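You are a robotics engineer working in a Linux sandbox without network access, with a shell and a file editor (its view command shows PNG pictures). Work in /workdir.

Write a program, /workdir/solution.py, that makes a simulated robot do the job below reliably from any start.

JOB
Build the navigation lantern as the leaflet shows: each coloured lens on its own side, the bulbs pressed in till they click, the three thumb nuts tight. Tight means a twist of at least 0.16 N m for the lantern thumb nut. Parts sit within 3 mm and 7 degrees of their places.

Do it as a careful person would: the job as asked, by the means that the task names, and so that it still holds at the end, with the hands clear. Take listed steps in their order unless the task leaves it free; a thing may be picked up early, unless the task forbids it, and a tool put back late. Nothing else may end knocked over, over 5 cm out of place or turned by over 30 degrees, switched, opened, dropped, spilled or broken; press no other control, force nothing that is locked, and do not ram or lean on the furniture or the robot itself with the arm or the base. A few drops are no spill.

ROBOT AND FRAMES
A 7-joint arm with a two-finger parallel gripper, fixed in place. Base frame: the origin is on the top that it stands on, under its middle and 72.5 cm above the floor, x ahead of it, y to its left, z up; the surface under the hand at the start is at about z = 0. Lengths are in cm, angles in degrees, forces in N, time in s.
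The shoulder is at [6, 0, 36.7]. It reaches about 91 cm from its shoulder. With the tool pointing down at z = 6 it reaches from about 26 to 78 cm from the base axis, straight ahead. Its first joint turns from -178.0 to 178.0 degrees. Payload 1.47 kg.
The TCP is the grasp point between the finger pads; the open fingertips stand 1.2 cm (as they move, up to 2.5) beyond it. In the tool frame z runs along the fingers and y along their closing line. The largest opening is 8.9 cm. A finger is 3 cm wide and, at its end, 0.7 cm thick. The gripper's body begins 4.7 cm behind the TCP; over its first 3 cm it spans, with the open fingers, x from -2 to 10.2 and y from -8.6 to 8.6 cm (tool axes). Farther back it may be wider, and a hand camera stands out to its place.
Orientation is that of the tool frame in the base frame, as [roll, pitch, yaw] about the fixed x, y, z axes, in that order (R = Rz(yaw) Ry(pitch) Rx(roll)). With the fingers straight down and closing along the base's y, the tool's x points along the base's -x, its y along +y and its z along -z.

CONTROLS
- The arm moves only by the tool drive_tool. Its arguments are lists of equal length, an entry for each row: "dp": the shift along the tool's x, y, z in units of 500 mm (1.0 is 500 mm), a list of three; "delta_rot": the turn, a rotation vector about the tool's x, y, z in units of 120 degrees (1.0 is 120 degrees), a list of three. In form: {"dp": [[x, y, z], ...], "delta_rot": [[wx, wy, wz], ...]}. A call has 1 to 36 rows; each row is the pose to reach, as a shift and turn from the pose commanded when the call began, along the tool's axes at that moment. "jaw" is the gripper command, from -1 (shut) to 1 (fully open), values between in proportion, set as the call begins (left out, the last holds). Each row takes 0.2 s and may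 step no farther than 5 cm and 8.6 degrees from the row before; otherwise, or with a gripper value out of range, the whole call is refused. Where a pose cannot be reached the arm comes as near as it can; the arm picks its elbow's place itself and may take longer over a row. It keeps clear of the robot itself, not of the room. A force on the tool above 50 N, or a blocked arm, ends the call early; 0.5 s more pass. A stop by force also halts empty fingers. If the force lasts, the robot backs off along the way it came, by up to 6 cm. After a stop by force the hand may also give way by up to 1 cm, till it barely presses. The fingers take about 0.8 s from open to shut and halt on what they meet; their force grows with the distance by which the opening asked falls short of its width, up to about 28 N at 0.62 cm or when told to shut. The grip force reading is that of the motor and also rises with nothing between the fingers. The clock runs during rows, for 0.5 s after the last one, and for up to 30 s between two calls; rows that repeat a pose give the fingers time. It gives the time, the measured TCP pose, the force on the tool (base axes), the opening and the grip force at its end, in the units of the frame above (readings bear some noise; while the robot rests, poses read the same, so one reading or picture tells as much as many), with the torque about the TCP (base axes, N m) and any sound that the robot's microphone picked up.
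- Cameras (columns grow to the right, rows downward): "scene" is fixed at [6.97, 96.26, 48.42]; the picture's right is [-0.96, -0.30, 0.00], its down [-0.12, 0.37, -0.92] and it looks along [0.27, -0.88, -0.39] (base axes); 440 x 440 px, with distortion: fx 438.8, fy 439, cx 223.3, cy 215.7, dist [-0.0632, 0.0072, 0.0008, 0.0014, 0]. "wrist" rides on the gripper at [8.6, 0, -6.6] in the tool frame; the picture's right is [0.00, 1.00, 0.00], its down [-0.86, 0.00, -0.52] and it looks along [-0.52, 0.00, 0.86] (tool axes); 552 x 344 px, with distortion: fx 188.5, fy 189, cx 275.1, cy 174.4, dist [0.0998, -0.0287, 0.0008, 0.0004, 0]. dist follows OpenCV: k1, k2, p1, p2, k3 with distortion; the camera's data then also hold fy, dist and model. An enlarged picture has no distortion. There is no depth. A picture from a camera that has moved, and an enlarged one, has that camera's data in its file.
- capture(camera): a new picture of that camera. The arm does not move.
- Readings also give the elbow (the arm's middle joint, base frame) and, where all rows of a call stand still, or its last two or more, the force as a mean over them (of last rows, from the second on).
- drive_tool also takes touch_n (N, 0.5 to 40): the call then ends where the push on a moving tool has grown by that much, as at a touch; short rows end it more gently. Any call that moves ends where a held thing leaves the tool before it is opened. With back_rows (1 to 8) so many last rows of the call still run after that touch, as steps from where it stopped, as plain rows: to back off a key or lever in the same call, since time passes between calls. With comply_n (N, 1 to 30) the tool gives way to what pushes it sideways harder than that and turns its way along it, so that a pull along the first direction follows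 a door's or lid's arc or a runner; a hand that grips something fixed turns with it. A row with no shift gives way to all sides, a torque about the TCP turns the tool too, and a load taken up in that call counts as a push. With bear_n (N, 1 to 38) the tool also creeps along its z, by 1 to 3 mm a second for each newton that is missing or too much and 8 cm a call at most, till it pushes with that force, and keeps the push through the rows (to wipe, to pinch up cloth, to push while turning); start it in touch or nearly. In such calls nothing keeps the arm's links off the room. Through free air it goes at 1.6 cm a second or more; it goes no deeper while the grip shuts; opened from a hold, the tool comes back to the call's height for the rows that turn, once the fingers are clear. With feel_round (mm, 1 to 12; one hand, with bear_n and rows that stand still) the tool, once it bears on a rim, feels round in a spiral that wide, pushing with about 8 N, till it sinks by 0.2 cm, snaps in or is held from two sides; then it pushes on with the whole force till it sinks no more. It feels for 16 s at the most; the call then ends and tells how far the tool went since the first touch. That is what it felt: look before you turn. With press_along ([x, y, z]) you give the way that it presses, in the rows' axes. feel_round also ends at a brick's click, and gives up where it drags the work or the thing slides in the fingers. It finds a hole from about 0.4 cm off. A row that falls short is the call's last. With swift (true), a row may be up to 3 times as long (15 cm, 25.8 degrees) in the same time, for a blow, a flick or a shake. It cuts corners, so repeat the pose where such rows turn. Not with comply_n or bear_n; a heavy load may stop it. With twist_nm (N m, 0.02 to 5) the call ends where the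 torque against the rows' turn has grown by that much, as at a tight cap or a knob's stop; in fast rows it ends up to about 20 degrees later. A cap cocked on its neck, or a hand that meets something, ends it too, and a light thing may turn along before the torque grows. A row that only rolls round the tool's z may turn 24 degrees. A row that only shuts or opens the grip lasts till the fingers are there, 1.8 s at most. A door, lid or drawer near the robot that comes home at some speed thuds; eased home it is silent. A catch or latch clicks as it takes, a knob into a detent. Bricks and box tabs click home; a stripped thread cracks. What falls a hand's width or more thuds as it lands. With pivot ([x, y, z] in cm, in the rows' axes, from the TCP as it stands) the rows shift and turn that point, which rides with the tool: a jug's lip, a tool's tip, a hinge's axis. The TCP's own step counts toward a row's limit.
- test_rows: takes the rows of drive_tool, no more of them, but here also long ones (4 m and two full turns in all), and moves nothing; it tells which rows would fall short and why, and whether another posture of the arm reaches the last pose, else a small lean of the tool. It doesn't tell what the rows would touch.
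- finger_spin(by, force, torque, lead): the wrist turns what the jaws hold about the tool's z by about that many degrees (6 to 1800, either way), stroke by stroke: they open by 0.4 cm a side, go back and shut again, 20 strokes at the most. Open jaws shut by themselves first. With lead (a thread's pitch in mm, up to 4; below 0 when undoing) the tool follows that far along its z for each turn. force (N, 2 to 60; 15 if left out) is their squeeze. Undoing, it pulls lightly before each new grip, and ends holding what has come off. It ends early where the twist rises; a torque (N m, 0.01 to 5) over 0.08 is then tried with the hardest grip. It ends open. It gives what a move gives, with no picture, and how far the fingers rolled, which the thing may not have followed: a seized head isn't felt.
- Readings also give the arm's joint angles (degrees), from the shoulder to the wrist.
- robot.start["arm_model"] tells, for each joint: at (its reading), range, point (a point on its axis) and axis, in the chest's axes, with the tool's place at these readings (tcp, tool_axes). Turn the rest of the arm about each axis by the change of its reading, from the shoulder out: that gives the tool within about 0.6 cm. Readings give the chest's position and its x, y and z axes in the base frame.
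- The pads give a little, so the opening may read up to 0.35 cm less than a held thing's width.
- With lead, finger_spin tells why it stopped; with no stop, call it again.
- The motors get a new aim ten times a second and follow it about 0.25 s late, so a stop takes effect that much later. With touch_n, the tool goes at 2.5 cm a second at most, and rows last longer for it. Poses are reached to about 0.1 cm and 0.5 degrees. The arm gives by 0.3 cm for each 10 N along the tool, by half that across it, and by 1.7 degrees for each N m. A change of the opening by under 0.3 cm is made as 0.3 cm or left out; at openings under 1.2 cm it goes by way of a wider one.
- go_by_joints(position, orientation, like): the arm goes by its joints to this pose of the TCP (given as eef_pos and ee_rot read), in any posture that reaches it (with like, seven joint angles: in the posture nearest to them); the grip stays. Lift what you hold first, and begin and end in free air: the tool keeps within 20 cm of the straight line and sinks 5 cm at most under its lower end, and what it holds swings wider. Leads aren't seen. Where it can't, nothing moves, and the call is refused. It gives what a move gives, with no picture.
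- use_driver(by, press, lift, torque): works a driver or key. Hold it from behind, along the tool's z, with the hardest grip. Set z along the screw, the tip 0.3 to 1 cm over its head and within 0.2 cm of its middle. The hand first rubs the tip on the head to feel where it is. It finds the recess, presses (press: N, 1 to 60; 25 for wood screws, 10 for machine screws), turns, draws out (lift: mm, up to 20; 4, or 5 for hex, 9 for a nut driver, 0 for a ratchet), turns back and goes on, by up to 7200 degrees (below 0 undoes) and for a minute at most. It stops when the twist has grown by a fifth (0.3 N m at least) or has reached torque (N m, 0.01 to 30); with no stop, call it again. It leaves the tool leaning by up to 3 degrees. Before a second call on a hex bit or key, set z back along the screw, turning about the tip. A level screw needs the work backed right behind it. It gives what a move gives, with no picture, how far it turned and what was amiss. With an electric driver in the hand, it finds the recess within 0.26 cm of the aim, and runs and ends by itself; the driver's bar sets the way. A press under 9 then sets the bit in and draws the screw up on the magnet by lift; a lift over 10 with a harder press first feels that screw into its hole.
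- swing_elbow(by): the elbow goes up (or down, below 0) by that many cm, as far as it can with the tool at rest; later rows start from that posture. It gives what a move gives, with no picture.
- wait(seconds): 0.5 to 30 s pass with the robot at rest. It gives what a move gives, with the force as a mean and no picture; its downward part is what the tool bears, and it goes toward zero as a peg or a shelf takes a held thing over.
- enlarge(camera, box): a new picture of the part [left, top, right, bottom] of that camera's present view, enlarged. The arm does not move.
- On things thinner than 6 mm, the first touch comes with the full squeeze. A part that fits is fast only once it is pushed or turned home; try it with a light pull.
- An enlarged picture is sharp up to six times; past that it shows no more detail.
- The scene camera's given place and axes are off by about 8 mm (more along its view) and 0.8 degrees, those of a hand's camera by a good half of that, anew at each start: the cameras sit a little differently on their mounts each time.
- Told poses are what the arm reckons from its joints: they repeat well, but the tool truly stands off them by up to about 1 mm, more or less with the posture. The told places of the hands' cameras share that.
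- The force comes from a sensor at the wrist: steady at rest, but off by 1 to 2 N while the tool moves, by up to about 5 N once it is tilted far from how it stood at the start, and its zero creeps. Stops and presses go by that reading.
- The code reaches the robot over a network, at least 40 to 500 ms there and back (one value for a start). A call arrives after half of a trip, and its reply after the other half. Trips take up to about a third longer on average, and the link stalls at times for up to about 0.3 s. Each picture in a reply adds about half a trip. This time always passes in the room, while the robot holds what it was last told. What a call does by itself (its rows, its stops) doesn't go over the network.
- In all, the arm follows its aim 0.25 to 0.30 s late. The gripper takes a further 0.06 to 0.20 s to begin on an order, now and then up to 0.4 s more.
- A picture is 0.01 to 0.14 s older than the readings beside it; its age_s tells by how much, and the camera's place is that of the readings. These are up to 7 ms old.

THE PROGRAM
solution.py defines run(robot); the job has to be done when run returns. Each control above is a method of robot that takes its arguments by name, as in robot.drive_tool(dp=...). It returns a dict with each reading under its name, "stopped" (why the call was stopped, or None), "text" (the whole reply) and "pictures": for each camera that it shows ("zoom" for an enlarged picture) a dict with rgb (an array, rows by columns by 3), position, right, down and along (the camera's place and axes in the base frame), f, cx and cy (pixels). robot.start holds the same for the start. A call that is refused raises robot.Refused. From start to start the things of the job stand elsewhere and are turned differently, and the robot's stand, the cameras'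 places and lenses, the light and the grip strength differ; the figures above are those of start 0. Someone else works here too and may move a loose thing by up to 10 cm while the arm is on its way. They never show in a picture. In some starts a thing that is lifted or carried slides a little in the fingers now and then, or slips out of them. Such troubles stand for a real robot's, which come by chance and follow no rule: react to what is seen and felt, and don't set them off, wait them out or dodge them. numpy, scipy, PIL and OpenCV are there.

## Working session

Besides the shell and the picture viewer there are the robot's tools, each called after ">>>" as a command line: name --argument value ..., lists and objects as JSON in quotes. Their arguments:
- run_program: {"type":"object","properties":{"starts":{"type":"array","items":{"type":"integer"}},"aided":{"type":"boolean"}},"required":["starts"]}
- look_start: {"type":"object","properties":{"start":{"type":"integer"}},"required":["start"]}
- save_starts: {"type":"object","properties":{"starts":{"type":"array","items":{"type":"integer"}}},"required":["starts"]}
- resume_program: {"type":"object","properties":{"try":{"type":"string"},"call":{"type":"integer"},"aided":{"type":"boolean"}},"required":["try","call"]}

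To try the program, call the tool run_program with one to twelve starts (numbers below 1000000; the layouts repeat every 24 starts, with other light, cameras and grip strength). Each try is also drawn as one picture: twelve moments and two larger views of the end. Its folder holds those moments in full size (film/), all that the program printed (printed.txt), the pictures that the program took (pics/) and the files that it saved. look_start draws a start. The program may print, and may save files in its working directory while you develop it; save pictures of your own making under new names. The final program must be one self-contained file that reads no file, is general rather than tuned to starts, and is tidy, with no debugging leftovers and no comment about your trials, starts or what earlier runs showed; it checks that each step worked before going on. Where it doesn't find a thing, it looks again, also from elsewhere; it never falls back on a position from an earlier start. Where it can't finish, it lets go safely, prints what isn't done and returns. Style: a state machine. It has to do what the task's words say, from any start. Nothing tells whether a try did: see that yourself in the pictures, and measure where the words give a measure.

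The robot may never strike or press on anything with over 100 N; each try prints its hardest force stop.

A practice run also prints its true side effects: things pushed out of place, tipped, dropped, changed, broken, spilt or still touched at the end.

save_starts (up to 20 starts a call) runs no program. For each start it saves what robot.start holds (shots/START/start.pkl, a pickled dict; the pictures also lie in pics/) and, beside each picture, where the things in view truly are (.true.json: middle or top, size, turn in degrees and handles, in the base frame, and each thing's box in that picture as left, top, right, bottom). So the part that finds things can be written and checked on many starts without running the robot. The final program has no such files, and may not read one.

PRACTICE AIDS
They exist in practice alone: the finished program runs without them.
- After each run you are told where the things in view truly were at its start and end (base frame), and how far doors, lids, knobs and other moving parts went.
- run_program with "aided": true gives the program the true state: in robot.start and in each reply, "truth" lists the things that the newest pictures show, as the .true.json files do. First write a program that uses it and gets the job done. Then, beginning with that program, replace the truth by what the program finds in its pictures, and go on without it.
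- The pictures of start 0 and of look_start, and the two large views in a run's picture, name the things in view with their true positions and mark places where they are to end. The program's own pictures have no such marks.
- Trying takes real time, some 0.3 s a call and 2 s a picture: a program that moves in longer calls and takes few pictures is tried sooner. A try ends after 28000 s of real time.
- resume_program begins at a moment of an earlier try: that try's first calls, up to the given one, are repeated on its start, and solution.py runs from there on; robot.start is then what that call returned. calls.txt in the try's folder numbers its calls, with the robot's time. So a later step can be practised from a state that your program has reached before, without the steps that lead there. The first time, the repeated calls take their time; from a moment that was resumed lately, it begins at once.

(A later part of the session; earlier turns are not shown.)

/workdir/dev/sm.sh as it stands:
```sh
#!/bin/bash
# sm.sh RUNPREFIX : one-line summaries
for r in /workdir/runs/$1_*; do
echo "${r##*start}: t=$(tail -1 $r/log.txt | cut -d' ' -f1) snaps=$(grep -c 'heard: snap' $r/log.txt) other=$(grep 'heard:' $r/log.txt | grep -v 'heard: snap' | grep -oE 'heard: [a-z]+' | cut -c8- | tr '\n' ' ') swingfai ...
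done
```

>>> run_program --starts '[98,99,104,105,79,82,84,85,87,88,89,91]'

```text
start 98: the program ran to its end; ended at 1681 s after 777 calls; force stops 0; side effects: none; picture: runs/037_start98/film.png
truly, at the start (base frame, cm): lantern base middle [30.6, 7.0, 7.5], turned -88.0 degrees; red port lens middle [19.9, 25.4, 3.2], turned -96.0 degrees; light screen middle [20.5, -10.5, 3.1], turned -90.0 degrees; white stern lens middle [29.2, 32.5, 3.2], turned 50.0 degrees; light screen middle [20.5, -18.5, 3.1], turned -90.0 degrees; light screen middle [20.5, -26.5, 3.1], turned -90.0 degrees; middle deck middle [37.1, -14.9, 2.6], turned -179.0 degrees; round anchor lens middle [41.2, 22.1, 3.2], turned -152.0 degrees; lantern top middle [46.3, 40.8, 2.2], turned 32.0 degrees; lantern bulb middle [37.9, -25.3, 1.7], turned 160.0 degrees; lantern bulb middle [45.0, -26.2, 1.7], turned 23.0 degrees; lantern bulb middle [26.5, -21.5, 2.7], turned -90.0 degrees; lantern bulb middle [31.8, -30.1, 1.7], turned 148.0 degrees; lantern thumb nut middle [32.5, -24.5, 1.7], turned -90.0 degrees; lantern thumb nut middle [40.6, -31.4, 1.7], turned 103.0 degrees; lantern thumb nut middle [39.7, -5.0, 1.0], turned -122.0 degrees
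truly, at the end (base frame, cm): lantern base middle [30.5, 7.0, 7.5], turned -88.0 degrees; red port lens middle [28.1, 3.1, 5.6], turned 149.0 degrees; white stern lens middle [34.7, 7.1, 5.6], turned -87.0 degrees; green starboard lens middle [27.8, 10.8, 5.6], turned 36.0 degrees; middle deck middle [30.6, 7.0, 8.8], turned -88.0 degrees; round anchor lens middle [30.6, 7.0, 10.6], turned -141.0 degrees; lantern top middle [30.5, 6.9, 14.1], turned -88.0 degrees; lantern thumb nut middle [32.8, 2.1, 14.1], turned 99.0 degrees; lantern thumb nut middle [25.1, 6.8, 14.1], turned 10.0 degrees; lantern thumb nut middle [32.4, 12.1, 14.1], turned 160.0 degrees; lens board middle [31.5, 31.3, 0.8], turned -96.0 degrees; leaflet middle [59.4, 0.9, 13.3], turned -87.0 degrees; bulb board middle [31.5, -19.0, 1.1], turned -90.0 degrees
The lantern is built and its three nuts are tight.

start 99: the program ran to its end; ended at 1917 s after 871 calls; force stops 0; side effects: none; picture: runs/037_start99/film.png
truly, at the start (base frame, cm): lantern base middle [31.2, 5.3, 7.5], turned -11.0 degrees; red port lens middle [20.5, 23.0, 3.2], turned -90.0 degrees; light screen middle [20.5, -10.5, 3.1], turned -90.0 degrees; white stern lens middle [30.0, 30.9, 3.2], turned 81.0 degrees; light screen middle [20.5, -18.5, 3.1], turned -90.0 degrees; green starboard lens middle [20.5, 36.5, 3.2], turned -90.0 degrees; light screen middle [20.5, -26.5, 3.1], turned -90.0 degrees; middle deck middle [38.3, -13.2, 2.6], turned -90.0 degrees; round anchor lens middle [38.9, 23.8, 3.2], turned -141.0 degrees; lantern top middle [43.4, 43.2, 2.4], turned -114.0 degrees; lantern bulb middle [40.9, -24.7, 1.7], turned -24.0 degrees; lantern bulb middle [35.1, -33.4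, 1.2], turned -125.0 degrees; lantern bulb middle [26.5, -21.5, 2.7], turned -90.0 degrees; lantern bulb middle [31.8, -34.6, 0.8], turned 19.0 degrees; lantern thumb nut middle [32.5, -24.5, 1.7], turned -90.0 degrees; lantern thumb nut middle [39.9, -29.7, 1.7], turned 13.0 degrees
truly, at the end (base frame, cm): lantern base middle [31.2, 5.3, 7.5], turned -11.0 degrees; red port lens middle [34.4, 2.1, 5.6], turned -135.0 degrees; white stern lens middle [32.0, 9.4, 5.6], turned -11.0 degrees; green starboard lens middle [27.0, 3.6, 5.6], turned 112.0 degrees; middle deck middle [31.1, 5.3, 8.8], turned -11.0 degrees; round anchor lens middle [31.1, 5.3, 10.6], turned -164.0 degrees; lantern top middle [31.2, 5.3, 14.1], turned -11.0 degrees; lantern thumb nut middle [30.1, 0.0, 14.1], turned 96.0 degrees; lantern thumb nut middle [26.7, 8.3, 14.1], turned -59.0 degrees; lantern thumb nut middle [36.5, 6.3, 14.1], turned 111.0 degrees; leaflet middle [59.2, 6.2, 13.3], turned -93.0 degrees; lens board middle [31.5, 30.0, 0.8], turned -90.0 degrees; bulb board middle [31.7, -19.0, 1.1], turned -90.0 degrees
The lantern is built and its three nuts are tight.

start 104: the program ran to its end; ended at 2016 s after 1073 calls; force stops 0; side effects: none; picture: runs/037_start104/film.png
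truly, at the start (base frame, cm): lantern base middle [46.0, 4.3, 7.5], turned -135.0 degrees; red port lens middle [53.7, 24.7, 3.2], turned -138.0 degrees; light screen middle [28.3, -0.7, 3.1], turned -135.0 degrees; white stern lens middle [58.2, 20.5, 3.2], turned -138.0 degrees; light screen middle [22.6, -6.4, 3.1], turned -135.0 degrees; green starboard lens middle [63.7, 33.8, 3.2], turned -138.0 degrees; light screen middle [17.0, -12.0, 3.1], turned -135.0 degrees; middle deck middle [38.4, -19.9, 2.6], turned 39.0 degrees; round anchor lens middle [65.2, 6.0, 3.2], turned -13.0 degrees; lantern top middle [74.9, 25.2, 2.9], turned -24.0 degrees; lantern bulb middle [44.6, -9.1, 1.3], turned 100.0 degrees; lantern bulb middle [33.4, -34.0, 0.8], turned -1.0 degrees; lantern bulb middle [33.8, -7.2, 1.7], turned -22.0 degrees; lantern bulb middle [14.8, -23.8, 0.8], turned -67.0 degrees; lantern thumb nut middle [34.4, -31.0, 1.1], turned 35.0 degrees; lantern thumb nut middle [25.5, -29.5, 1.1], turned -134.0 degrees
truly, at the end (base frame, cm): lantern base middle [45.9, 4.3, 7.5], turned -135.0 degrees; red port lens middle [41.5, 3.4, 5.6], turned 102.0 degrees; white stern lens middle [48.9, 1.4, 5.6], turned -135.0 degrees; green starboard lens middle [46.9, 8.8, 5.6], turned -12.0 degrees; middle deck middle [45.8, 4.4, 8.8], turned -135.0 degrees; round anchor lens middle [45.8, 4.4, 10.6], turned -20.0 degrees; lantern top middle [46.0, 4.3, 14.1], turned -135.0 degrees; lantern thumb nut middle [50.9, 6.3, 14.1], turned 118.0 degrees; lantern thumb nut middle [43.9, -0.7, 14.1], turned 137.0 degrees; lantern thumb nut middle [42.1, 8.1, 14.1], turned -21.0 degrees; leaflet middle [68.6, -16.8, 13.3], turned -135.0 degrees; lens board middle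 [66.3, 21.3, 0.8], turned -138.0 degrees; bulb board middle [30.0, -14.4, 1.1], turned -135.0 degrees
The lantern is built and its three nuts are tight.

start 105: the program ran to its end; ended at 1876 s after 886 calls; force stops 0; side effects: none; picture: runs/037_start105/film.png
truly, at the start (base frame, cm): lantern base middle [38.8, 14.7, 7.5], turned -5.0 degrees; red port lens middle [21.6, 32.5, 3.2], turned -85.0 degrees; light screen middle [20.5, -0.5, 3.1], turned -90.0 degrees; white stern lens middle [27.6, 33.6, 3.2], turned -85.0 degrees; light screen middle [20.5, -8.5, 3.1], turned -90.0 degrees; green starboard lens middle [20.4, 45.9, 3.2], turned -85.0 degrees; light screen middle [20.5, -16.5, 3.1], turned -90.0 degrees; middle deck middle [38.3, -3.2, 2.6], turned -90.0 degrees; round anchor lens middle [41.8, 36.7, 3.2], turned 158.0 degrees; lantern top middle [34.4, 51.3, 2.9], turned 142.0 degrees; lantern bulb middle [29.4, -0.8, 1.7], turned -57.0 degrees; lantern bulb middle [33.3, -19.4, 1.7], turned 19.0 degrees; lantern bulb middle [39.1, -20.0, 1.7], turned -30.0 degrees; lantern bulb middle [26.5, -17.5, 2.7], turned -90.0 degrees; lantern thumb nut middle [34.6, -13.7, 1.7], turned 95.0 degrees; lantern thumb nut middle [44.2, -13.0, 1.7], turned 45.0 degrees
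truly, at the end (base frame, cm): lantern base middle [38.8, 14.7, 7.5], turned -5.0 degrees; white stern lens middle [39.2, 18.8, 5.6], turned -5.0 degrees; green starboard lens middle [34.9, 12.5, 5.6], turned 119.0 degrees; middle deck middle [38.7, 14.7, 8.8], turned -5.0 degrees; round anchor lens middle [38.8, 14.8, 10.6], turned 144.0 degrees; lantern top middle [38.8, 14.8, 14.1], turned -5.0 degrees; lantern thumb nut middle [34.0, 17.2, 14.1], turned 114.0 degrees; lantern thumb nut middle [44.0, 16.3, 14.1], turned -119.0 degrees; lantern thumb nut middle [38.4, 9.3, 14.1], turned -120.0 degrees; leaflet middle [59.1, 14.6, 13.3], turned -90.0 degrees; lens board middle [32.0, 40.5, 0.8], turned -85.0 degrees; bulb board middle [31.6, -9.0, 1.1], turned -90.0 degrees
The lantern is built and its three nuts are tight.

start 79: the program ran to its end; ended at 2292 s after 1208 calls; force stops 0; side effects: none; picture: runs/037_start79/film.png
truly, at the start (base frame, cm): lantern base middle [31.6, -24.4, 7.5], turned 171.0 degrees; red port lens middle [20.2, -6.0, 3.2], turned -80.0 degrees; light screen middle [20.5, -40.5, 3.1], turned -90.0 degrees; white stern lens middle [33.3, -5.0, 3.2], turned 74.0 degrees; light screen middle [20.5, -48.5, 3.1], turned -90.0 degrees; green starboard lens middle [18.0, 7.3, 3.2], turned -80.0 degrees; light screen middle [20.5, -56.5, 3.1], turned -90.0 degrees; middle deck middle [38.3, -43.2, 2.6], turned -90.0 degrees; round anchor lens middle [44.6, -3.8, 3.2], turned -154.0 degrees; lantern top middle [32.2, 12.2, 2.9], turned 139.0 degrees; lantern bulb middle [33.3, -63.4, 1.2], turned -23.0 degrees; lantern bulb middle [26.5, -45.5, 2.7], turned -90.0 degrees; lantern bulb middle [34.6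, -55.4, 1.7], turned -59.0 degrees; lantern bulb middle [28.7, -56.1, 1.7], turned -104.0 degrees; lantern thumb nut middle [40.6, -53.9, 1.7], turned 103.0 degrees; lantern thumb nut middle [39.1, -58.7, 1.7], turned 176.0 degrees
truly, at the end (base frame, cm): lantern base middle [31.6, -24.4, 7.5], turned 171.0 degrees; red port lens middle [28.3, -21.3, 5.6], turned 47.0 degrees; white stern lens middle [31.1, -28.5, 5.6], turned 172.0 degrees; middle deck middle [31.7, -24.4, 8.8], turned 171.0 degrees; round anchor lens middle [31.6, -24.4, 10.6], turned -164.0 degrees; lantern top middle [31.6, -24.4, 14.1], turned 171.0 degrees; lantern thumb nut middle [32.4, -19.0, 14.1], turned 159.0 degrees; lantern thumb nut middle [26.4, -25.7, 14.1], turned 72.0 degrees; lantern thumb nut middle [36.2, -27.2, 14.1], turned -163.0 degrees; leaflet middle [59.5, -24.5, 13.3], turned -90.0 degrees; lens board middle [29.9, 2.7, 0.8], turned -80.0 degrees; bulb board middle [31.5, -49.0, 1.1], turned -90.0 degrees
The lantern is built and its three nuts are tight.

start 82: the program ran to its end; ended at 497 s after 315 calls; force stops 0; side effects: none; picture: runs/037_start82/film.png
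truly, at the start (base frame, cm): lantern base middle [28.7, -32.8, 7.5], turned -90.0 degrees; red port lens middle [20.5, -17.0, 3.2], turned -90.0 degrees; light screen middle [20.5, -50.5, 3.1], turned -90.0 degrees; white stern lens middle [25.8, -11.6, 3.2], turned 83.0 degrees; light screen middle [20.5, -58.5, 3.1], turned -90.0 degrees; green starboard lens middle [20.5, -3.5, 3.2], turned -90.0 degrees; light screen middle [20.5, -66.5, 3.1], turned -90.0 degrees; middle deck middle [38.3, -53.2, 2.6], turned -90.0 degrees; round anchor lens middle [33.5, -18.4, 3.2], turned -79.0 degrees; lantern top middle [44.5, -0.6, 2.3], turned 14.0 degrees; lantern bulb middle [32.7, -69.6, 1.7], turned 69.0 degrees; lantern bulb middle [36.1, -67.2, 1.7], turned -65.0 degrees; lantern bulb middle [26.5, -61.5, 2.7], turned -90.0 degrees; lantern bulb middle [29.9, -75.5, 0.8], turned -113.0 degrees; lantern thumb nut middle [32.5, -64.5, 1.7], turned -90.0 degrees; lantern thumb nut middle [23.8, -46.2, 1.7], turned 38.0 degrees
truly, at the end (base frame, cm): lantern base middle [28.7, -32.8, 7.5], turned -90.0 degrees; red port lens middle [20.5, -17.0, 3.2], turned -90.0 degrees; light screen middle [20.5, -50.5, 3.1], turned -90.0 degrees; white stern lens middle [25.8, -11.6, 3.2], turned 83.0 degrees; light screen middle [20.5, -58.5, 3.1], turned -90.0 degrees; green starboard lens middle [20.5, -3.5, 3.2], turned -90.0 degrees; light screen middle [20.5, -66.5, 3.1], turned -90.0 degrees; middle deck middle [38.3, -53.2, 2.6], turned -90.0 degrees; round anchor lens middle [33.5, -18.4, 3.2], turned -79.0 degrees; lantern top middle [44.5, -0.6, 2.3], turned 14.0 degrees; lantern bulb middle [40.2, -14.8, 1.7], turned 121.0 degrees; lantern bulb middle [31.5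, -32.8, 5.2], turned -109.0 degrees; lantern bulb middle [27.1, -35.1, 5.2], turned 149.0 degrees; lantern bulb middle [29.9, -75.5, 0.8], turned -113.0 degrees; lantern thumb nut middle [32.5, -64.5, 1.7], turned -90.0 degrees; lantern thumb nut middle [23.8, -46.2, 1.7], turned 38.0 degrees
Giving up: the bulb was picked up many times in vain. Not done: bulb, light screen, light screen, light screen, green starboard lens, white stern lens, red port lens, middle deck, bulb, round anchor lens, lantern top, thumb nut, thumb nut, thumb nut, tightening the nuts.

start 84: the program ran to its end; ended at 1831 s after 766 calls; force stops 0; side effects: none; picture: runs/037_start84/film.png
truly, at the start (base frame, cm): lantern base middle [29.5, -24.5, 7.5], turned -90.0 degrees; red port lens middle [20.5, -7.0, 3.2], turned -90.0 degrees; light screen middle [20.5, -40.5, 3.1], turned -90.0 degrees; white stern lens middle [26.6, -6.5, 3.2], turned -90.0 degrees; light screen middle [20.5, -48.5, 3.1], turned -90.0 degrees; green starboard lens middle [20.5, 6.5, 3.2], turned -90.0 degrees; light screen middle [20.5, -56.5, 3.1], turned -90.0 degrees; middle deck middle [38.3, -43.2, 2.6], turned -90.0 degrees; round anchor lens middle [38.4, -11.2, 3.2], turned 146.0 degrees; lantern top middle [41.6, 13.8, 2.5], turned -55.0 degrees; lantern bulb middle [26.5, -39.5, 2.7], turned -90.0 degrees; lantern bulb middle [26.5, -45.5, 2.7], turned -90.0 degrees; lantern bulb middle [36.7, -60.2, 1.7], turned 34.0 degrees; lantern bulb middle [29.8, -52.8, 1.7], turned -59.0 degrees; lantern thumb nut middle [34.3, -53.7, 1.7], turned -30.0 degrees; lantern thumb nut middle [45.7, -62.8, 1.1], turned 3.0 degrees
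truly, at the end (base frame, cm): lantern base middle [29.5, -24.5, 7.5], turned -90.0 degrees; red port lens middle [27.0, -28.3, 5.6], turned 146.0 degrees; white stern lens middle [33.7, -24.5, 5.6], turned -90.0 degrees; middle deck middle [29.4, -24.4, 8.8], turned -90.0 degrees; round anchor lens middle [29.4, -24.5, 10.7], turned 123.0 degrees; lantern top middle [29.4, -24.6, 14.2], turned -90.0 degrees; lantern thumb nut middle [24.1, -24.5, 14.1], turned 89.0 degrees; lantern thumb nut middle [31.6, -19.5, 14.2], turned -125.0 degrees; lantern thumb nut middle [31.6, -29.5, 14.2], turned 155.0 degrees; lens board middle [31.5, 0.0, 0.8], turned -90.0 degrees; leaflet middle [59.8, -21.8, 13.3], turned -91.0 degrees; bulb board middle [31.4, -49.0, 1.1], turned -90.0 degrees
The lantern is built and its three nuts are tight.

start 85: the program ran to its end; ended at 1046 s after 272 calls; force stops 0; side effects: none; picture: runs/037_start85/film.png
truly, at the start (base frame, cm): lantern base middle [29.5, -14.5, 7.5], turned -90.0 degrees; red port lens middle [19.9, 3.2, 3.2], turned -91.0 degrees; light screen middle [20.5, -30.5, 3.1], turned -90.0 degrees; white stern lens middle [29.1, 13.3, 3.2], turned 52.0 degrees; light screen middle [20.5, -38.5, 3.1], turned -90.0 degrees; green starboard lens middle [20.2, 16.7, 3.2], turned -91.0 degrees; light screen middle [20.5, -46.5, 3.1], turned -90.0 degrees; middle deck middle [38.3, -33.2, 2.6], turned -90.0 degrees; round anchor lens middle [40.9, -0.9, 3.2], turned -16.0 degrees; lantern top middle [44.8, 20.8, 2.2], turned -55.0 degrees; lantern bulb middle [24.3, -24.3, 0.8], turned 50.0 degrees; lantern bulb middle [26.5, -35.5, 2.7], turned -90.0 degrees; lantern bulb middle [29.6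, -31.2, 1.7], turned -4.0 degrees; lantern bulb middle [31.8, -50.6, 1.7], turned 10.0 degrees; lantern thumb nut middle [37.7, -45.2, 1.7], turned 89.0 degrees; lantern thumb nut middle [40.2, -50.8, 1.7], turned 39.0 degrees
truly, at the end (base frame, cm): lantern base middle [29.5, -14.5, 7.5], turned -90.0 degrees; red port lens middle [19.9, 3.2, 3.2], turned -91.0 degrees; light screen middle [20.5, -30.5, 3.1], turned -90.0 degrees; white stern lens middle [29.1, 13.3, 3.2], turned 52.0 degrees; light screen middle [20.5, -38.5, 3.1], turned -90.0 degrees; green starboard lens middle [20.2, 16.7, 3.2], turned -91.0 degrees; light screen middle [20.5, -46.5, 3.1], turned -90.0 degrees; middle deck middle [38.3, -33.2, 2.6], turned -90.0 degrees; round anchor lens middle [40.9, -0.9, 3.2], turned -16.0 degrees; lantern top middle [44.8, 20.8, 2.2], turned -55.0 degrees; lantern bulb middle [24.3, -24.3, 0.8], turned 50.0 degrees; lantern bulb middle [26.5, -35.5, 2.7], turned -90.0 degrees; lantern bulb middle [29.6, -31.2, 1.7], turned -4.0 degrees; lantern bulb middle [31.8, -50.6, 1.7], turned 10.0 degrees; lantern thumb nut middle [37.7, -45.2, 1.7], turned 89.0 degrees; lantern thumb nut middle [40.2, -50.8, 1.7], turned 39.0 degrees
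Giving up: no sight of the leaflet. Not done: bulb, bulb, bulb, light screen, light screen, light screen, green starboard lens, white stern lens, red port lens, middle deck, bulb, round anchor lens, lantern top, thumb nut, thumb nut, thumb nut, tightening the nuts.

start 87: the program ran to its end; ended at 1631 s after 859 calls; force stops 0; side effects: none; picture: runs/037_start87/film.png
truly, at the start (base frame, cm): lantern base middle [34.8, -4.9, 7.5], turned 88.0 degrees; red port lens middle [18.9, 14.6, 3.2], turned -94.0 degrees; light screen middle [20.5, -20.5, 3.1], turned -90.0 degrees; white stern lens middle [25.0, 14.7, 3.2], turned -94.0 degrees; light screen middle [20.5, -28.5, 3.1], turned -90.0 degrees; green starboard lens middle [19.9, 28.1, 3.2], turned -94.0 degrees; light screen middle [20.5, -36.5, 3.1], turned -90.0 degrees; middle deck middle [38.3, -23.2, 2.6], turned -90.0 degrees; round anchor lens middle [39.7, 9.2, 3.2], turned -178.0 degrees; lantern top middle [35.4, 30.4, 2.9], turned -108.0 degrees; lantern bulb middle [25.7, -17.0, 1.7], turned -27.0 degrees; lantern bulb middle [26.5, -25.5, 2.7], turned -90.0 degrees; lantern bulb middle [49.7, -36.2, 0.8], turned 132.0 degrees; lantern bulb middle [30.0, -39.2, 1.7], turned 34.0 degrees; lantern thumb nut middle [36.2, -32.5, 1.7], turned -162.0 degrees; lantern thumb nut middle [39.3, -41.3, 1.7], turned -28.0 degrees
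truly, at the end (base frame, cm): lantern base middle [34.8, -4.9, 7.5], turned 88.0 degrees; white stern lens middle [30.6, -4.8, 5.6], turned 87.0 degrees; green starboard lens middle [37.2, -8.9, 5.6], turned -149.0 degrees; middle deck middle [34.9, -4.9, 8.8], turned 88.0 degrees; round anchor lens middle [34.9, -4.9, 10.6], turned 46.0 degrees; lantern top middle [34.9, -5.0, 14.1], turned 88.0 degrees; lantern thumb nut middle [40.2, -5.1, 14.1], turned 50.0 degrees; lantern thumb nut middle [32.9, 0.2, 14.1], turned -158.0 degrees; lantern thumb nut middle [32.5, -9.8, 14.1], turned -92.0 degrees; leaflet middle [57.9, -5.1, 13.3], turned -89.0 degrees; bulb board middle [31.6, -29.0, 1.1], turned -90.0 degrees; lens board middle [30.4, 20.8, 0.8], turned -94.0 degrees
The lantern is built and its three nuts are tight.

start 88: the program ran to its end; ended at 1694 s after 899 calls; force stops 0; side effects: none; picture: runs/037_start88/film.png
truly, at the start (base frame, cm): lantern base middle [29.5, -14.5, 7.5], turned -90.0 degrees; red port lens middle [19.4, 6.2, 3.2], turned -93.0 degrees; light screen middle [20.5, -30.5, 3.1], turned -90.0 degrees; white stern lens middle [31.7, 1.8, 3.2], turned -165.0 degrees; light screen middle [20.5, -38.5, 3.1], turned -90.0 degrees; green starboard lens middle [18.5, 16.7, 3.2], turned -89.0 degrees; light screen middle [20.5, -46.5, 3.1], turned -90.0 degrees; middle deck middle [38.3, -33.2, 2.6], turned -90.0 degrees; round anchor lens middle [41.6, -1.3, 3.2], turned 113.0 degrees; lantern top middle [37.1, 15.6, 2.9], turned -6.0 degrees; lantern bulb middle [26.5, -29.5, 2.7], turned -90.0 degrees; lantern bulb middle [28.7, -25.2, 1.4], turned 54.0 degrees; lantern bulb middle [32.7, -51.8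, 1.7], turned 6.0 degrees; lantern bulb middle [31.2, -48.2, 1.7], turned -26.0 degrees; lantern thumb nut middle [35.6, -43.7, 1.7], turned -133.0 degrees; lantern thumb nut middle [38.5, -51.4, 1.7], turned -95.0 degrees
truly, at the end (base frame, cm): lantern base middle [29.5, -14.5, 7.5], turned -90.0 degrees; red port lens middle [26.9, -18.4, 5.6], turned 146.0 degrees; white stern lens middle [33.7, -14.6, 5.6], turned -91.0 degrees; middle deck middle [29.4, -14.6, 8.8], turned -90.0 degrees; round anchor lens middle [29.5, -14.5, 10.6], turned 86.0 degrees; lantern top middle [29.3, -14.5, 14.1], turned -90.0 degrees; lantern thumb nut middle [24.1, -14.5, 14.1], turned 62.0 degrees; lantern thumb nut middle [31.6, -9.5, 14.1], turned 78.0 degrees; lantern thumb nut middle [31.6, -19.5, 14.1], turned 125.0 degrees; leaflet middle [58.3, -18.5, 13.3], turned -86.0 degrees; bulb board middle [31.6, -38.9, 1.1], turned -90.0 degrees; lens board middle [29.7, 10.5, 0.8], turned -89.0 degrees
The lantern is built and its three nuts are tight.

start 89: the program ran to its end; ended at 1644 s after 805 calls; force stops 0; side effects: none; picture: runs/037_start89/film.png
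truly, at the start (base frame, cm): lantern base middle [29.5, 45.5, 7.5], turned -90.0 degrees; red port lens middle [19.8, 62.2, 3.2], turned -86.0 degrees; light screen middle [20.5, 29.5, 3.1], turned -90.0 degrees; white stern lens middle [34.6, 63.8, 3.2], turned 179.0 degrees; light screen middle [20.5, 21.5, 3.1], turned -90.0 degrees; green starboard lens middle [18.9, 75.7, 3.2], turned -86.0 degrees; light screen middle [20.5, 13.5, 3.1], turned -90.0 degrees; middle deck middle [38.3, 26.8, 2.6], turned -90.0 degrees; round anchor lens middle [43.4, 56.1, 2.8], turned -106.0 degrees; lantern top middle [30.7, 78.4, 2.7], turned 164.0 degrees; lantern bulb middle [26.5, 30.5, 2.7], turned -90.0 degrees; lantern bulb middle [40.2, 11.0, 1.7], turned -166.0 degrees; lantern bulb middle [45.3, 10.6, 1.7], turned 94.0 degrees; lantern bulb middle [31.4, 3.5, 0.8], turned 121.0 degrees; lantern thumb nut middle [35.4, 16.2, 1.7], turned -177.0 degrees; lantern thumb nut middle [42.6, 16.7, 1.7], turned 55.0 degrees
truly, at the end (base frame, cm): lantern base middle [29.5, 45.5, 7.5], turned -90.0 degrees; white stern lens middle [33.7, 45.5, 5.6], turned -90.0 degrees; green starboard lens middle [27.0, 49.4, 5.6], turned 33.0 degrees; middle deck middle [29.5, 45.5, 8.8], turned -90.0 degrees; round anchor lens middle [29.6, 45.5, 10.6], turned -159.0 degrees; lantern top middle [29.6, 45.5, 14.1], turned -90.0 degrees; lantern thumb nut middle [31.6, 40.5, 14.1], turned -5.0 degrees; lantern thumb nut middle [24.1, 45.5, 14.1], turned -87.0 degrees; lantern thumb nut middle [31.6, 50.5, 14.1], turned -106.0 degrees; lens board middle [30.4, 69.9, 0.8], turned -86.0 degrees; bulb board middle [31.5, 21.0, 1.1], turned -90.0 degrees; leaflet middle [58.3, 50.4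, 13.3], turned -91.0 degrees
The lantern is built and its three nuts are tight.

start 91: the program ran to its end; ended at 1737 s after 785 calls; force stops 0; side effects: none; picture: runs/037_start91/film.png
truly, at the start (base frame, cm): lantern base middle [36.5, -28.7, 7.5], turned -174.0 degrees; red port lens middle [54.2, -21.1, 3.2], turned 177.0 degrees; light screen middle [19.5, -20.5, 3.1], turned 180.0 degrees; white stern lens middle [64.2, -27.3, 3.2], turned 161.0 degrees; light screen middle [11.5, -20.5, 3.1], turned 180.0 degrees; green starboard lens middle [67.7, -21.8, 3.2], turned 177.0 degrees; light screen middle [3.5, -20.5, 3.1], turned 180.0 degrees; middle deck middle [16.8, -38.3, 2.6], turned 180.0 degrees; round anchor lens middle [52.5, -39.3, 3.2], turned -177.0 degrees; lantern top middle [72.6, -41.8, 2.8], turned -33.0 degrees; lantern bulb middle [20.5, -26.5, 2.7], turned 180.0 degrees; lantern bulb middle [26.3, -22.4, 0.8], turned 13.0 degrees; lantern bulb middle [2.7, -53.9, 0.8], turned 104.0 degrees; lantern bulb middle [-4.6, -30.0, 0.8], turned -19.0 degrees; lantern thumb nut middle [5.5, -32.5, 1.7], turned 180.0 degrees; lantern thumb nut middle [6.0, -45.0, 1.7], turned 45.0 degrees
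truly, at the end (base frame, cm): lantern base middle [36.5, -28.7, 7.5], turned -174.0 degrees; red port lens middle [32.5, -26.6, 5.6], turned 62.0 degrees; white stern lens middle [36.9, -32.9, 5.6], turned -175.0 degrees; green starboard lens middle [40.0, -25.8, 5.6], turned -51.0 degrees; middle deck middle [36.4, -28.6, 8.8], turned -174.0 degrees; round anchor lens middle [36.3, -28.6, 10.6], turned -173.0 degrees; lantern top middle [36.5, -28.7, 14.1], turned -174.0 degrees; lantern thumb nut middle [41.6, -30.2, 14.1], turned 175.0 degrees; lantern thumb nut middle [31.7, -31.3, 14.1], turned 66.0 degrees; lantern thumb nut middle [35.9, -23.3, 14.1], turned -93.0 degrees; leaflet middle [35.5, -59.5, 13.3], turned 180.0 degrees; bulb board middle [11.0, -31.5, 1.1], turned -180.0 degrees; lens board middle [60.7, -32.5, 0.8], turned 177.0 degrees
The lantern is built and its three nuts are tight.
```

```bash
cd /workdir && dev/sm.sh 037 200; wc -l src/*; ls runs | tail -15
```

```text
104: t=2013/4596 snaps=4 other= swingfail=9 unw=2 |  screen did not come up; screen has gone from its place; screen met something over its seat; nut did not come up;
105: t=1876/4032 snaps=4 other= swingfail=2 unw=0 |  bulb is not where it was; bulb has gone from its place; fingers did not get down to the sc;
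79: t=2292/4755 snaps=4 other= swingfail=30 unw=6 |  arm could not follow its way; arm was stopped on its way;4x arm could not follow its way; arm was stopped on its way; arm could not follow its way; arm was stopped on its way; top cannot be made out 
82: t=491/913 snaps=2 other= swingfail=0 unw=0 | 11x bulb is not where it was;
84: t=1827/4011 snaps=4 other= swingfail=0 unw=0 | 
85: t=1014/2161 snaps=0 other= swingfail=0 unw=0 | 17x no sight of the leaflet;
87: t=1628/3987 snaps=4 other= swingfail=0 unw=0 |  bulb is not in the fingers;
88: t=1691/4144 snaps=4 other= swingfail=2 unw=0 | 
89: t=1641/3860 snaps=4 other= swingfail=2 unw=0 | 
91: t=1733/3953 snaps=4 other= swingfail=2 unw=0 | 
98: t=1680/3706 snaps=4 other= swingfail=4 unw=0 | 2x fingers did not get down to the sc;
99: t=1914/4675 snaps=4 other= swingfail=4 unw=0 |  fingers did not get down to the sc; nut did not come up;
    97 src/a_head.py
   192 src/b_arm.py
   263 src/c_shapes.py
    91 src/d_world.py
    81 src/e_camera.py
   168 src/f_fit.py
   177 src/g_motion.py
   299 src/h_scout.py
   240 src/i_plan.py
    26 src/j_steps.py
    96 src/k_hand.py
   328 src/l_build.py
  2058 total
036_start83
036_start86
036_start92
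037_start104
037_start105
037_start79
037_start82
037_start84
037_start85
037_start87
037_start88
037_start89
037_start91
037_start98
037_start99
```

```bash
cd /workdir && cat src/h_scout.py
```

```text
# ---------------------------------------------------------------------------------------------------------- scout

STOCK = {DECK: 1, TOP: 1, RED_LENS: 1, GREEN_LENS: 1, BULB: 4, NUT: 3, ROUND_LENS: 1, WHITE_LENS: 1, SCREEN: 3}
CALIBRATION_VIEWS = [(32, 0, (20, 0)), (20, 25, (32, 0)), (22, 30, (0, 30)), (44, 30, (30, 0)), (22, 30, (0, -30)),
                     (19, 10, (15, 0)), (26, 42, (20, 0))]
# Casts and paper as the logarithms of red over green, and of green over blue.
COLOUR_CASTS, PAPER = [(0, 0), (-0.045, -0.02), (0.045, 0.025), (-0.045, 0.025), (0.045, -0.02)], (0, 0.042)
FARTHEST = 86.0
ANYWAY = (1, 1, 1, 10, 10, 10)
LEVEL = (1, 1, 0.03, 0, 0, 5)
SNUG = (0.04, 0.04, 0.04, 0.5, 0.5, 0.5)


class Scout:
    """Finds the things, and keeps their poses up to date."""

    def __init__(self, mover):
        self.mover, self.arm, self.camera, self.things = mover, mover.arm, mover.camera, mover.things
        self.surveys = self.searches = 0

    def all(self, *shapes):
        return [thing for thing in self.things if thing.shape in shapes]

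    def missing(self):
        return [shape for shape, count in STOCK.items() if len(self.all(shape)) < count]

    def overview(self, azimuths):
        """Wide pictures from high above the table."""
        pictures = []
        for azimuth in azimuths:
            pose = self.mover.perch(azimuth)
            if not self.arm.settle(pose, self.arm.chain.postures(pose)[0][0]):
                self.mover.travel(pose)
            pictures.append(self.camera.shoot(apply(pose @ self.camera.mount, 40 * UP), 100))
        return pictures

    def survey(self):
        """Finds the leaflet and the base, calibrates the camera, then finds both boards and looks them over."""
        self.arm.drive([shift(z=max(0.0, 40 - self.arm.aim[2, 3])) @ self.arm.aim])
        self.things.clear()
        aside = (0, 12, -12, 6, -6)[self.surveys % 5]
        self.surveys += 1
        pictures, further = self.overview(np.array([-50, 0, 50]) + aside), np.array([90, 25, -25, -90]) + aside
        for shape in (LEAFLET, BASE, LENS_BOARD, LENS_BOARD):
            while not (self.find_leaflet(pictures) if shape is LEAFLET else self.find_scenery(shape, pictures)):
                if len(pictures) > len(further):
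                    raise Setback('no sight of the ' + shape.name)
                pictures += self.overview(further)
            if shape is BASE:
                self.calibrate(self.things[-1])
        parts, lenses = self.tell_boards_apart(pictures)
        self.find_scenery(BRUSH, pictures)
        for thing in self.all(LEAFLET):
            thing.pose = fit(thing.shape, thing.pose, pictures, LEVEL, 1.0)
        self.search(lenses.middle, [TOP, RED_LENS, GREEN_LENS, ROUND_LENS, WHITE_LENS])
        self.search(parts.middle, [DECK, BULB, NUT, SCREEN])

    def find_leaflet(self, pictures):
        """Looks for the leaflet as it would seem with several colour casts, and takes the true one from its paper."""
        for self.camera.cast in COLOUR_CASTS:
            if self.find_scenery(LEAFLET, pictures):
                sheet = self.things[-1].cloud[::7]
                colours = np.concatenate([picture.sample(picture.project(sheet)[0][None])[0, picture.shows(sheet)]
                                          for picture in pictures])
                paper = colours[colours[:, 1] >= np.median(colours[:, 1])]
                self.camera.cast = np.median(-np.diff(paper), 0) - PAPER
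                DEBUG.say('cast', self.camera.cast * 100)  # DEBUG
                return True
        return False

    def find_scenery(self, shape, pictures):
        """Looks for a large thing that stands on the table, and tells if it was there."""
        found = [locate(shape, spot, [picture] + [other for other in pictures if other is not picture], None)
                 for picture in pictures for spot in likeliest(patches(shape, picture, self.things), 2)]
        found = [(score, pose) for score, pose in found
                 if score and all(gap(pose, other.pose)[0] > 10 for other in self.things)]
        score, pose = max(found, key=lambda item: item[0], default=(0, None))
        DEBUG.note('scenery', shape, pose, pictures, score)  # DEBUG
        if score > (0.45 if shape is LENS_BOARD else 0.35):
            self.things.append(Thing(shape, pose))
            return True
        return False

    def tell_boards_apart(self, pictures):
        """The parts board, which is the one with the cups, and the lens board, which faces the same way."""
        options = [(board, board.pose @ spin(angle)) for board in self.all(LENS_BOARD) for angle in (0, 180)]
        scores = [support(CUP_RINGS, fit(CUP_RINGS, pose, pictures, (0.3, 0.3, 0.03, 0, 0, 1), 0.3), pictures)
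                  for _, pose in options]
        DEBUG.say('cups', *scores)  # DEBUG
        if max(scores) < sorted(scores)[-2] + 0.12:
            raise Setback('no sight of the cups on the parts board')
        parts, pose = options[np.argmax(scores)]
        parts.shape, parts.pose = PARTS_BOARD, pose
        lenses = self.all(LENS_BOARD)[0]
        if parts.pose[:3, 0] @ lenses.pose[:3, 0] < 0:
            lenses.pose = lenses.pose @ spin(180)
        return parts, lenses

    def calibrate(self, base):
        """Fits the camera's place on the hand, with the base's pose, to varied views of the sockets."""
        pictures = []
        for distance, slant, sight in CALIBRATION_VIEWS:
            point = apply(base.pose, SOCKET_TOP * UP)
            self.mover.look_from(point, distance, slant, sight, [seen.eye for seen in pictures[-2:]], [base])
            if not pictures:
                base.pose = locate(BASE, point, [self.camera.shoot(point, 13)], None)[1]
            pictures.append(self.camera.shoot(point, 5))
        results = []
        for guess in [0 * UP, *polar(0.7, range(0, 360, 45)), *polar(1.3, range(0, 360, 45))]:
            self.camera.correction, pose = rigid(guess), rigid(pictures[0].told[:3, :3] @ guess) @ base.pose
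            for reach in (0.8, 0.3, 0.1):
                pose = fit(SOCKETS, shift(z=-pose[2, 3]) @ pose, pictures, (2, 2, 0.05, 0, 0, 5), reach,
                           camera_slack=(0.5, 0.5, 0.5, 0.7, 0.7, 0.7))
            scores = sorted(support(SOCKETS, pose, [picture]) for picture in pictures)
            results.append((scores[1], pose, self.camera.correction))
            if scores[0] > 0.7:
                break
        score, base.pose, self.camera.correction = max(results, key=lambda result: result[0])
        DEBUG.note('calibrated', SOCKETS, base.pose, pictures, score, len(results), self.camera.correction)  # DEBUG
        if score < 0.5:
            self.camera.correction = np.eye(4)
            raise Setback('the views of the base do not agree')

    def search(self, point, shapes, slant=0.0):
        """Looks over the table around the point for missing parts of these shapes."""
        self.mover.look_from(point, 38, slant, ignoring=self.things)
        tiles = [self.camera.shoot(point + [x, y, 1], 14) for x in (-12, 12) for y in (-12, 12)]
        for board in self.all(PARTS_BOARD, LENS_BOARD):
            if norm(board.middle - point) < 12:
                board.pose = fit(board.shape, board.pose, tiles, LEVEL, 1.0)
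        if not self.all(BRUSH):
            self.find_scenery(BRUSH, tiles)
        doubtful = []
        for shape in [shape for shape in STOCK if shape in shapes]:
            known = [thing for thing in self.things if thing.shape not in (PARTS_BOARD, LENS_BOARD)]
            found = [(weight, spot) for tile in tiles for weight, spot in patches(shape, tile, known)
                     if self.plausible(shape, spot)]
            for spot in self.berths(shape) + likeliest(found, 7):
                if (shape in self.missing() and any(tile.shows(spot) for tile in tiles)
                        and all(norm((other.middle - spot)[:2]) > 1.4 for other in self.all(shape))):
                    score, thing = self.examine(shape, spot)
                    if score > 0.75:
                        self.admit(thing)
                    elif score > 0.5:
                        doubtful.append((score, thing))
        for _, thing in sorted(doubtful, key=lambda item: -item[0]):
            if thing.shape in self.missing() and self.admit(thing):
                self.confirm(thing)

    def plausible(self, shape, spot):
        """Whether a part can be there: in reach, and near the boards or the lantern, as far as it may have rolled."""
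        nearest = min(norm((thing.middle - spot)[:2]) for thing in self.all(PARTS_BOARD, LENS_BOARD, BASE))
        return norm((spot - self.arm.chain.shoulder)[:2]) < FARTHEST and nearest < (40 if shape.round else 25)

    def credit(self, shape, pose):
        """A screen hardly shows against a dark table, and is believed more readily where it stands in a holder."""
        if shape is not SCREEN or pose is None:
            return 0.0
        board = self.all(PARTS_BOARD)[0]
        return 0.2 * any(unlikeness(shape, pose, in_holder(board, holder)) < 1.3 for holder in HOLDERS)

    def berths(self, shape):
        """The spots on the parts board that are made for the shape."""
        spots = {BULB: CUPS, SCREEN: HOLDERS}.get(shape, [])
        return [apply(self.all(PARTS_BOARD)[0].pose, (x, y, BOARD_TOP + shape.middle[2])) for x, y in spots]

    def examine(self, shape, spot):
        """How well an enlarged picture shows a thing of that shape at the spot, and that thing."""
        picture = self.camera.shoot(spot, 1.3 * shape.radius + 1.5)
        score, pose = locate(shape, spot, [picture], self.mover.obstacles())
        DEBUG.note('examine', shape, pose, [picture], score)  # DEBUG
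        return score + self.credit(shape, pose), score and Thing(shape, shape.standard(pose))

    def admit(self, thing):
        """Adds a thing, unless another is known to be in its place."""
        free = all(norm(other.middle - thing.middle) > 1.2 for other in self.things if not other.shape.slab)
        if free:
            self.things.append(thing)
        return free

    def confirm(self, thing):
        """Keeps a doubtful find only if a close look bears it out."""
        try:
            return self.inspect(thing, 0.6)
        except Setback:
            self.things.remove(thing)
            return False

    def hunt(self, shape, last_seen):
        """Looks for a missing part: where one was last seen, then all over the table, from ever other sides."""
        boards, lantern = self.all(PARTS_BOARD, LENS_BOARD), self.all(BASE)[0].middle
        points = [board.middle for board in boards[::1 if shape in (DECK, BULB, NUT, SCREEN) else -1]] + [lantern]
        points += [apply(board.pose, (x, y, 0)) for board in boards for x in (16, -16) for y in (-20, 20)]
        count = len(self.all(shape))
        for point in last_seen + points:
            self.searches += 1
            with contextlib.suppress(Setback):
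                self.search(point * [1, 1, 0], [other for other in self.missing() if other is not SCREEN] + [shape],
                            (25, 0, 35)[self.searches % 3])
                if len(self.all(shape)) == count and norm((point - lantern)[:2]) < 9:
                    self.search_lantern(shape, lantern)
            if len(self.all(shape)) > count:
                return
        raise Setback('no sight of a ' + shape.name)

    def search_lantern(self, shape, lantern):
        """Looks for a part that has fallen on or into the lantern, at any height where two views agree on it."""
        pictures = self.views(lantern, 11, (5, 30), self.things, 28)
        found = [(min(a[0], b[0]) - 0.1 * norm(a[1] - b[1]), a[1]) for height in np.arange(1.5, 17, 0.75)
                 for a, b in itertools.product(*[patches(shape, picture, [], height) for picture in pictures])
                 if norm(a[1] - b[1]) < 0.5 + 0.2 * shape.radius and norm((a[1] - lantern)[:2]) < 11]
        found = [locate(shape, spot, pictures, None) for spot in likeliest(found, 14)]
        for score, pose in sorted(found, key=lambda item: -item[0]):
            DEBUG.note('on lantern', shape, pose, pictures, score)  # DEBUG
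            if score > 0.35 and all(unlikeness(shape, pose, other.pose) > 1.5 for other in self.all(shape)):
                self.things.append(Thing(shape, pose))
                if self.confirm(self.things[-1]):
                    return

    def follow(self, base, riders):
        """Looks whether the base has been moved, and if so moves it in the mind, with the parts that ride on it."""
        point = base.pose[:3, 3]
        pictures = self.views(point, 22, (0, 25), self.things, 36)
        known = support(PLATE, fit(PLATE, base.pose, pictures, SNUG, 0.1), pictures)
        score, pose = locate(PLATE, point, pictures, None, 11)
        DEBUG.note('follow', PLATE, pose, pictures, score, known)  # DEBUG
        if score > max(known + 0.1, 0.4):
            pose = min((pose, pose @ spin(180)), key=lambda other: gap(other, base.pose)[1])
            change = shift(z=-pose[2, 3]) @ pose @ inv(base.pose)
            for thing in [base] + riders:
                thing.pose = change @ thing.pose

    def views(self, point, radius, slants, ignoring, distance=25):
        """Close pictures of a place from different sides."""
        pictures = []
        sight = (0, 0) if self.mover.held else (20, 0)
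        for slant in slants:
            self.mover.look_from(point, distance, slant, sight, [picture.eye for picture in pictures], ignoring)
            pictures.append(self.camera.shoot(point, radius))
        return pictures

    def inspect(self, thing, enough=0.45, trust=0.0):
        """Measures a part from two sides; forgets it if it is not there.

        With trust, another pose than the known one must be borne out better by so much.
        """
        shape = thing.shape
        pictures = self.views(thing.middle, 1.2 * shape.radius + 1.5, (15, 30), [thing])
        obstacles = self.mover.obstacles(thing)
        poses = [locate(shape, thing.middle, pictures, obstacles)[1], thing.pose]
        poses = [fit(shape, pose, pictures, ANYWAY, 0.15, obstacles=obstacles) for pose in poses if pose is not None]
        poses += [fit(shape, thing.pose, pictures, SNUG, 0.08, obstacles=obstacles)] if trust else []
        scores = np.array([min(support(shape, pose, [picture], obstacles) for picture in pictures)
                           + self.credit(shape, pose) for pose in poses])
        scores[-1] += trust
        scores[[obstacles.swallows(apply(pose, shape.cloud)) for pose in poses]] = 0
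        score, pose = scores.max(), poses[scores.argmax()]
        DEBUG.note('inspect', shape, pose, pictures, score, scores)  # DEBUG
        if score < enough:
            self.things.remove(thing)
            return False
        if shape in (DECK, TOP, NUT):
            pose = turned_by_collar(pose, pictures) if shape is NUT else turned_by_holes(shape, pose, pictures)
        thing.pose = obstacles.grounded(shape, shape.standard(pose))
        return True


def in_holder(board, holder):
    """The pose of a screen that stands in that holder of the parts board."""
    return board.pose @ shift(*holder, BOARD_TOP) @ spin(90)


def likeliest(found, count, apart=1.2):
    """The spots of the weightiest patches, but none twice."""
    spots = []
    for _, spot in sorted(found, key=lambda patch: -patch[0]):
        if len(spots) < count and all(norm(spot - other) > apart for other in spots):
            spots.append(spot)
    return spots


def turned_by_collar(pose, pictures):
    """A nut has the same outline either way up; it is upside down if its collar shows."""
    flipped = fit(NUT, pose @ shift(z=1.9) @ roll(180), pictures, (0.2, 0.2, 0.2, 3, 3, 3), 0.15)
    DEBUG.say('collar', support(COLLAR, flipped, pictures))  # DEBUG
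    return flipped if pose[2, 2] > 0.7 and support(COLLAR, flipped, pictures) > 0.48 else pose


def turned_by_holes(shape, pose, pictures):
    """The pose of a disc with its holes where the pictures show them."""
    holes = Shape('holes', [shape.cloud], [shape.edges[(shape.edges[:, 2] == 0.5) & (shape.edges[:, 12] > 0)]],
                  shape.paint)
    poses = [pose for _, pose in scan(holes, [pose @ spin(angle) for angle in range(360)], pictures[0], 0.15, 0)[:30:3]]
    poses = [fit(holes, pose, pictures, (0, 0, 0, 0, 0, 3), 0.2, frame=pose) for pose in poses]
    pose = max(poses, key=lambda pose: support(holes, pose, pictures))
    DEBUG.note('holes', shape, pose, pictures, support(holes, pose, pictures))  # DEBUG
    return fit(shape, pose, pictures, ANYWAY, 0.08)
```

```bash
cd /workdir && ls runs/037_start85 | head -20; cut -c1-200 runs/037_start85/log.txt | head -50
```

```text
calls.txt
film
film.png
log.txt
pics
points.pkl
printed.txt
solution.py
trace.pkl
0/0 == SURVEY 0
10/24 #0 scenery leaflet (70.52 24.95 -0.05|h-127.4 t0.0) 0.20
10/40 #1 scenery leaflet (80.95 -9.05 -0.05|h131.7 t0.0) 0.23
10/46 #2 scenery leaflet (74.51 -10.35 -0.02|h96.1 t0.0) 0.21
10/54 #3 scenery leaflet (70.66 24.42 -0.05|h-126.3 t0.0) 0.20
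10/58 #4 scenery leaflet (70.05 22.85 -0.06|h-130.9 t0.0) 0.23
32/128 #5 scenery leaflet (-3.56 59.64 -0.06|h11.9 t0.0) 0.19
32/169 #6 scenery leaflet (77.12 -15.12 -0.07|h112.2 t0.0) 0.21
32/180 #7 scenery leaflet (74.25 -11.30 -0.08|h91.1 t0.0) 0.20
32/214 #8 scenery leaflet (73.88 3.35 -0.06|h153.4 t0.0) 0.20
32/220 #9 scenery leaflet (87.23 -10.51 -0.08|h117.8 t0.0) 0.19
32/220 SETBACK no sight of the leaflet
32/220 checkpoint 0
32/220 == RECOVER 0
64/246 == SURVEY 0
74/265 #10 scenery leaflet (89.92 5.63 -0.06|h-113.6 t0.0) 0.25
74/273 #11 scenery leaflet (75.59 3.94 -0.06|h142.8 t0.0) 0.20
74/276 #12 scenery leaflet (70.25 24.61 -0.07|h-124.3 t0.0) 0.19
74/278 #13 scenery leaflet (77.40 5.47 -0.06|h145.3 t0.0) 0.24
74/279 #14 scenery leaflet (70.24 24.59 -0.07|h-124.4 t0.0) 0.19
95/318 #15 scenery leaflet (77.32 -51.63 -0.05|h91.7 t0.0) 0.23
95/333 #16 scenery leaflet (75.17 7.26 -0.07|h153.8 t0.0) 0.21
95/341 #17 scenery leaflet (71.91 25.14 -0.04|h-132.1 t0.0) 0.22
95/355 #18 scenery leaflet (74.69 -2.42 -0.10|h-89.1 t0.0) 0.20
95/358 #19 scenery leaflet (74.69 -2.45 -0.09|h-89.0 t0.0) 0.19
95/358 SETBACK no sight of the leaflet
95/358 checkpoint 1
95/358 == RECOVER 0
126/380 == SURVEY 0
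135/398 #20 scenery leaflet (75.38 6.00 0.00|h-93.3 t0.0) 0.21
135/404 #21 scenery leaflet (55.35 -70.77 -0.04|h5.2 t0.0) 0.23
135/406 #22 scenery leaflet (75.52 5.35 -0.03|h-95.7 t0.0) 0.20
135/408 #23 scenery leaflet (75.04 6.93 -0.07|h154.0 t0.0) 0.22
135/409 #24 scenery leaflet (75.52 5.35 -0.03|h-95.7 t0.0) 0.20
158/441 #25 scenery leaflet (52.51 -39.07 0.02|h13.2 t0.0) 0.20
158/460 #26 scenery leaflet (64.16 -63.46 -0.05|h-173.0 t0.0) 0.27
158/464 #27 scenery leaflet (66.91 -3.17 -0.02|h-74.4 t0.0) 0.19
158/484 #28 scenery leaflet (52.51 -39.07 0.02|h13.2 t0.0) 0.20
158/489 #29 scenery leaflet (74.50 -2.07 -0.07|h-88.5 t0.0) 0.18
158/489 SETBACK no sight of the leaflet
158/489 checkpoint 2
158/489 == RECOVER 0
190/514 == SURVEY 0
198/527 #30 scenery leaflet (75.37 1.59 -0.07|h141.7 t0.0) 0.20
198/534 #31 scenery leaflet (70.95 24.52 -0.05|h-122.5 t0.0) 0.21
198/538 #32 scenery leaflet (69.69 24.61 -0.06|h-130.6 t0.0) 0.24
198/540 #33 scenery leaflet (70.95 24.52 -0.05|h-122.5 t0.0) 0.21
198/541 #34 scenery leaflet (69.75 24.54 -0.06|h-130.4 t0.0) 0.23
220/577 #35 scenery leaflet (-12.42 61.30 -0.05|h-19.5 t0.0) 0.22
220/604 #36 scenery leaflet (-12.42 61.30 -0.05|h-19.5 t0.0) 0.22
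```

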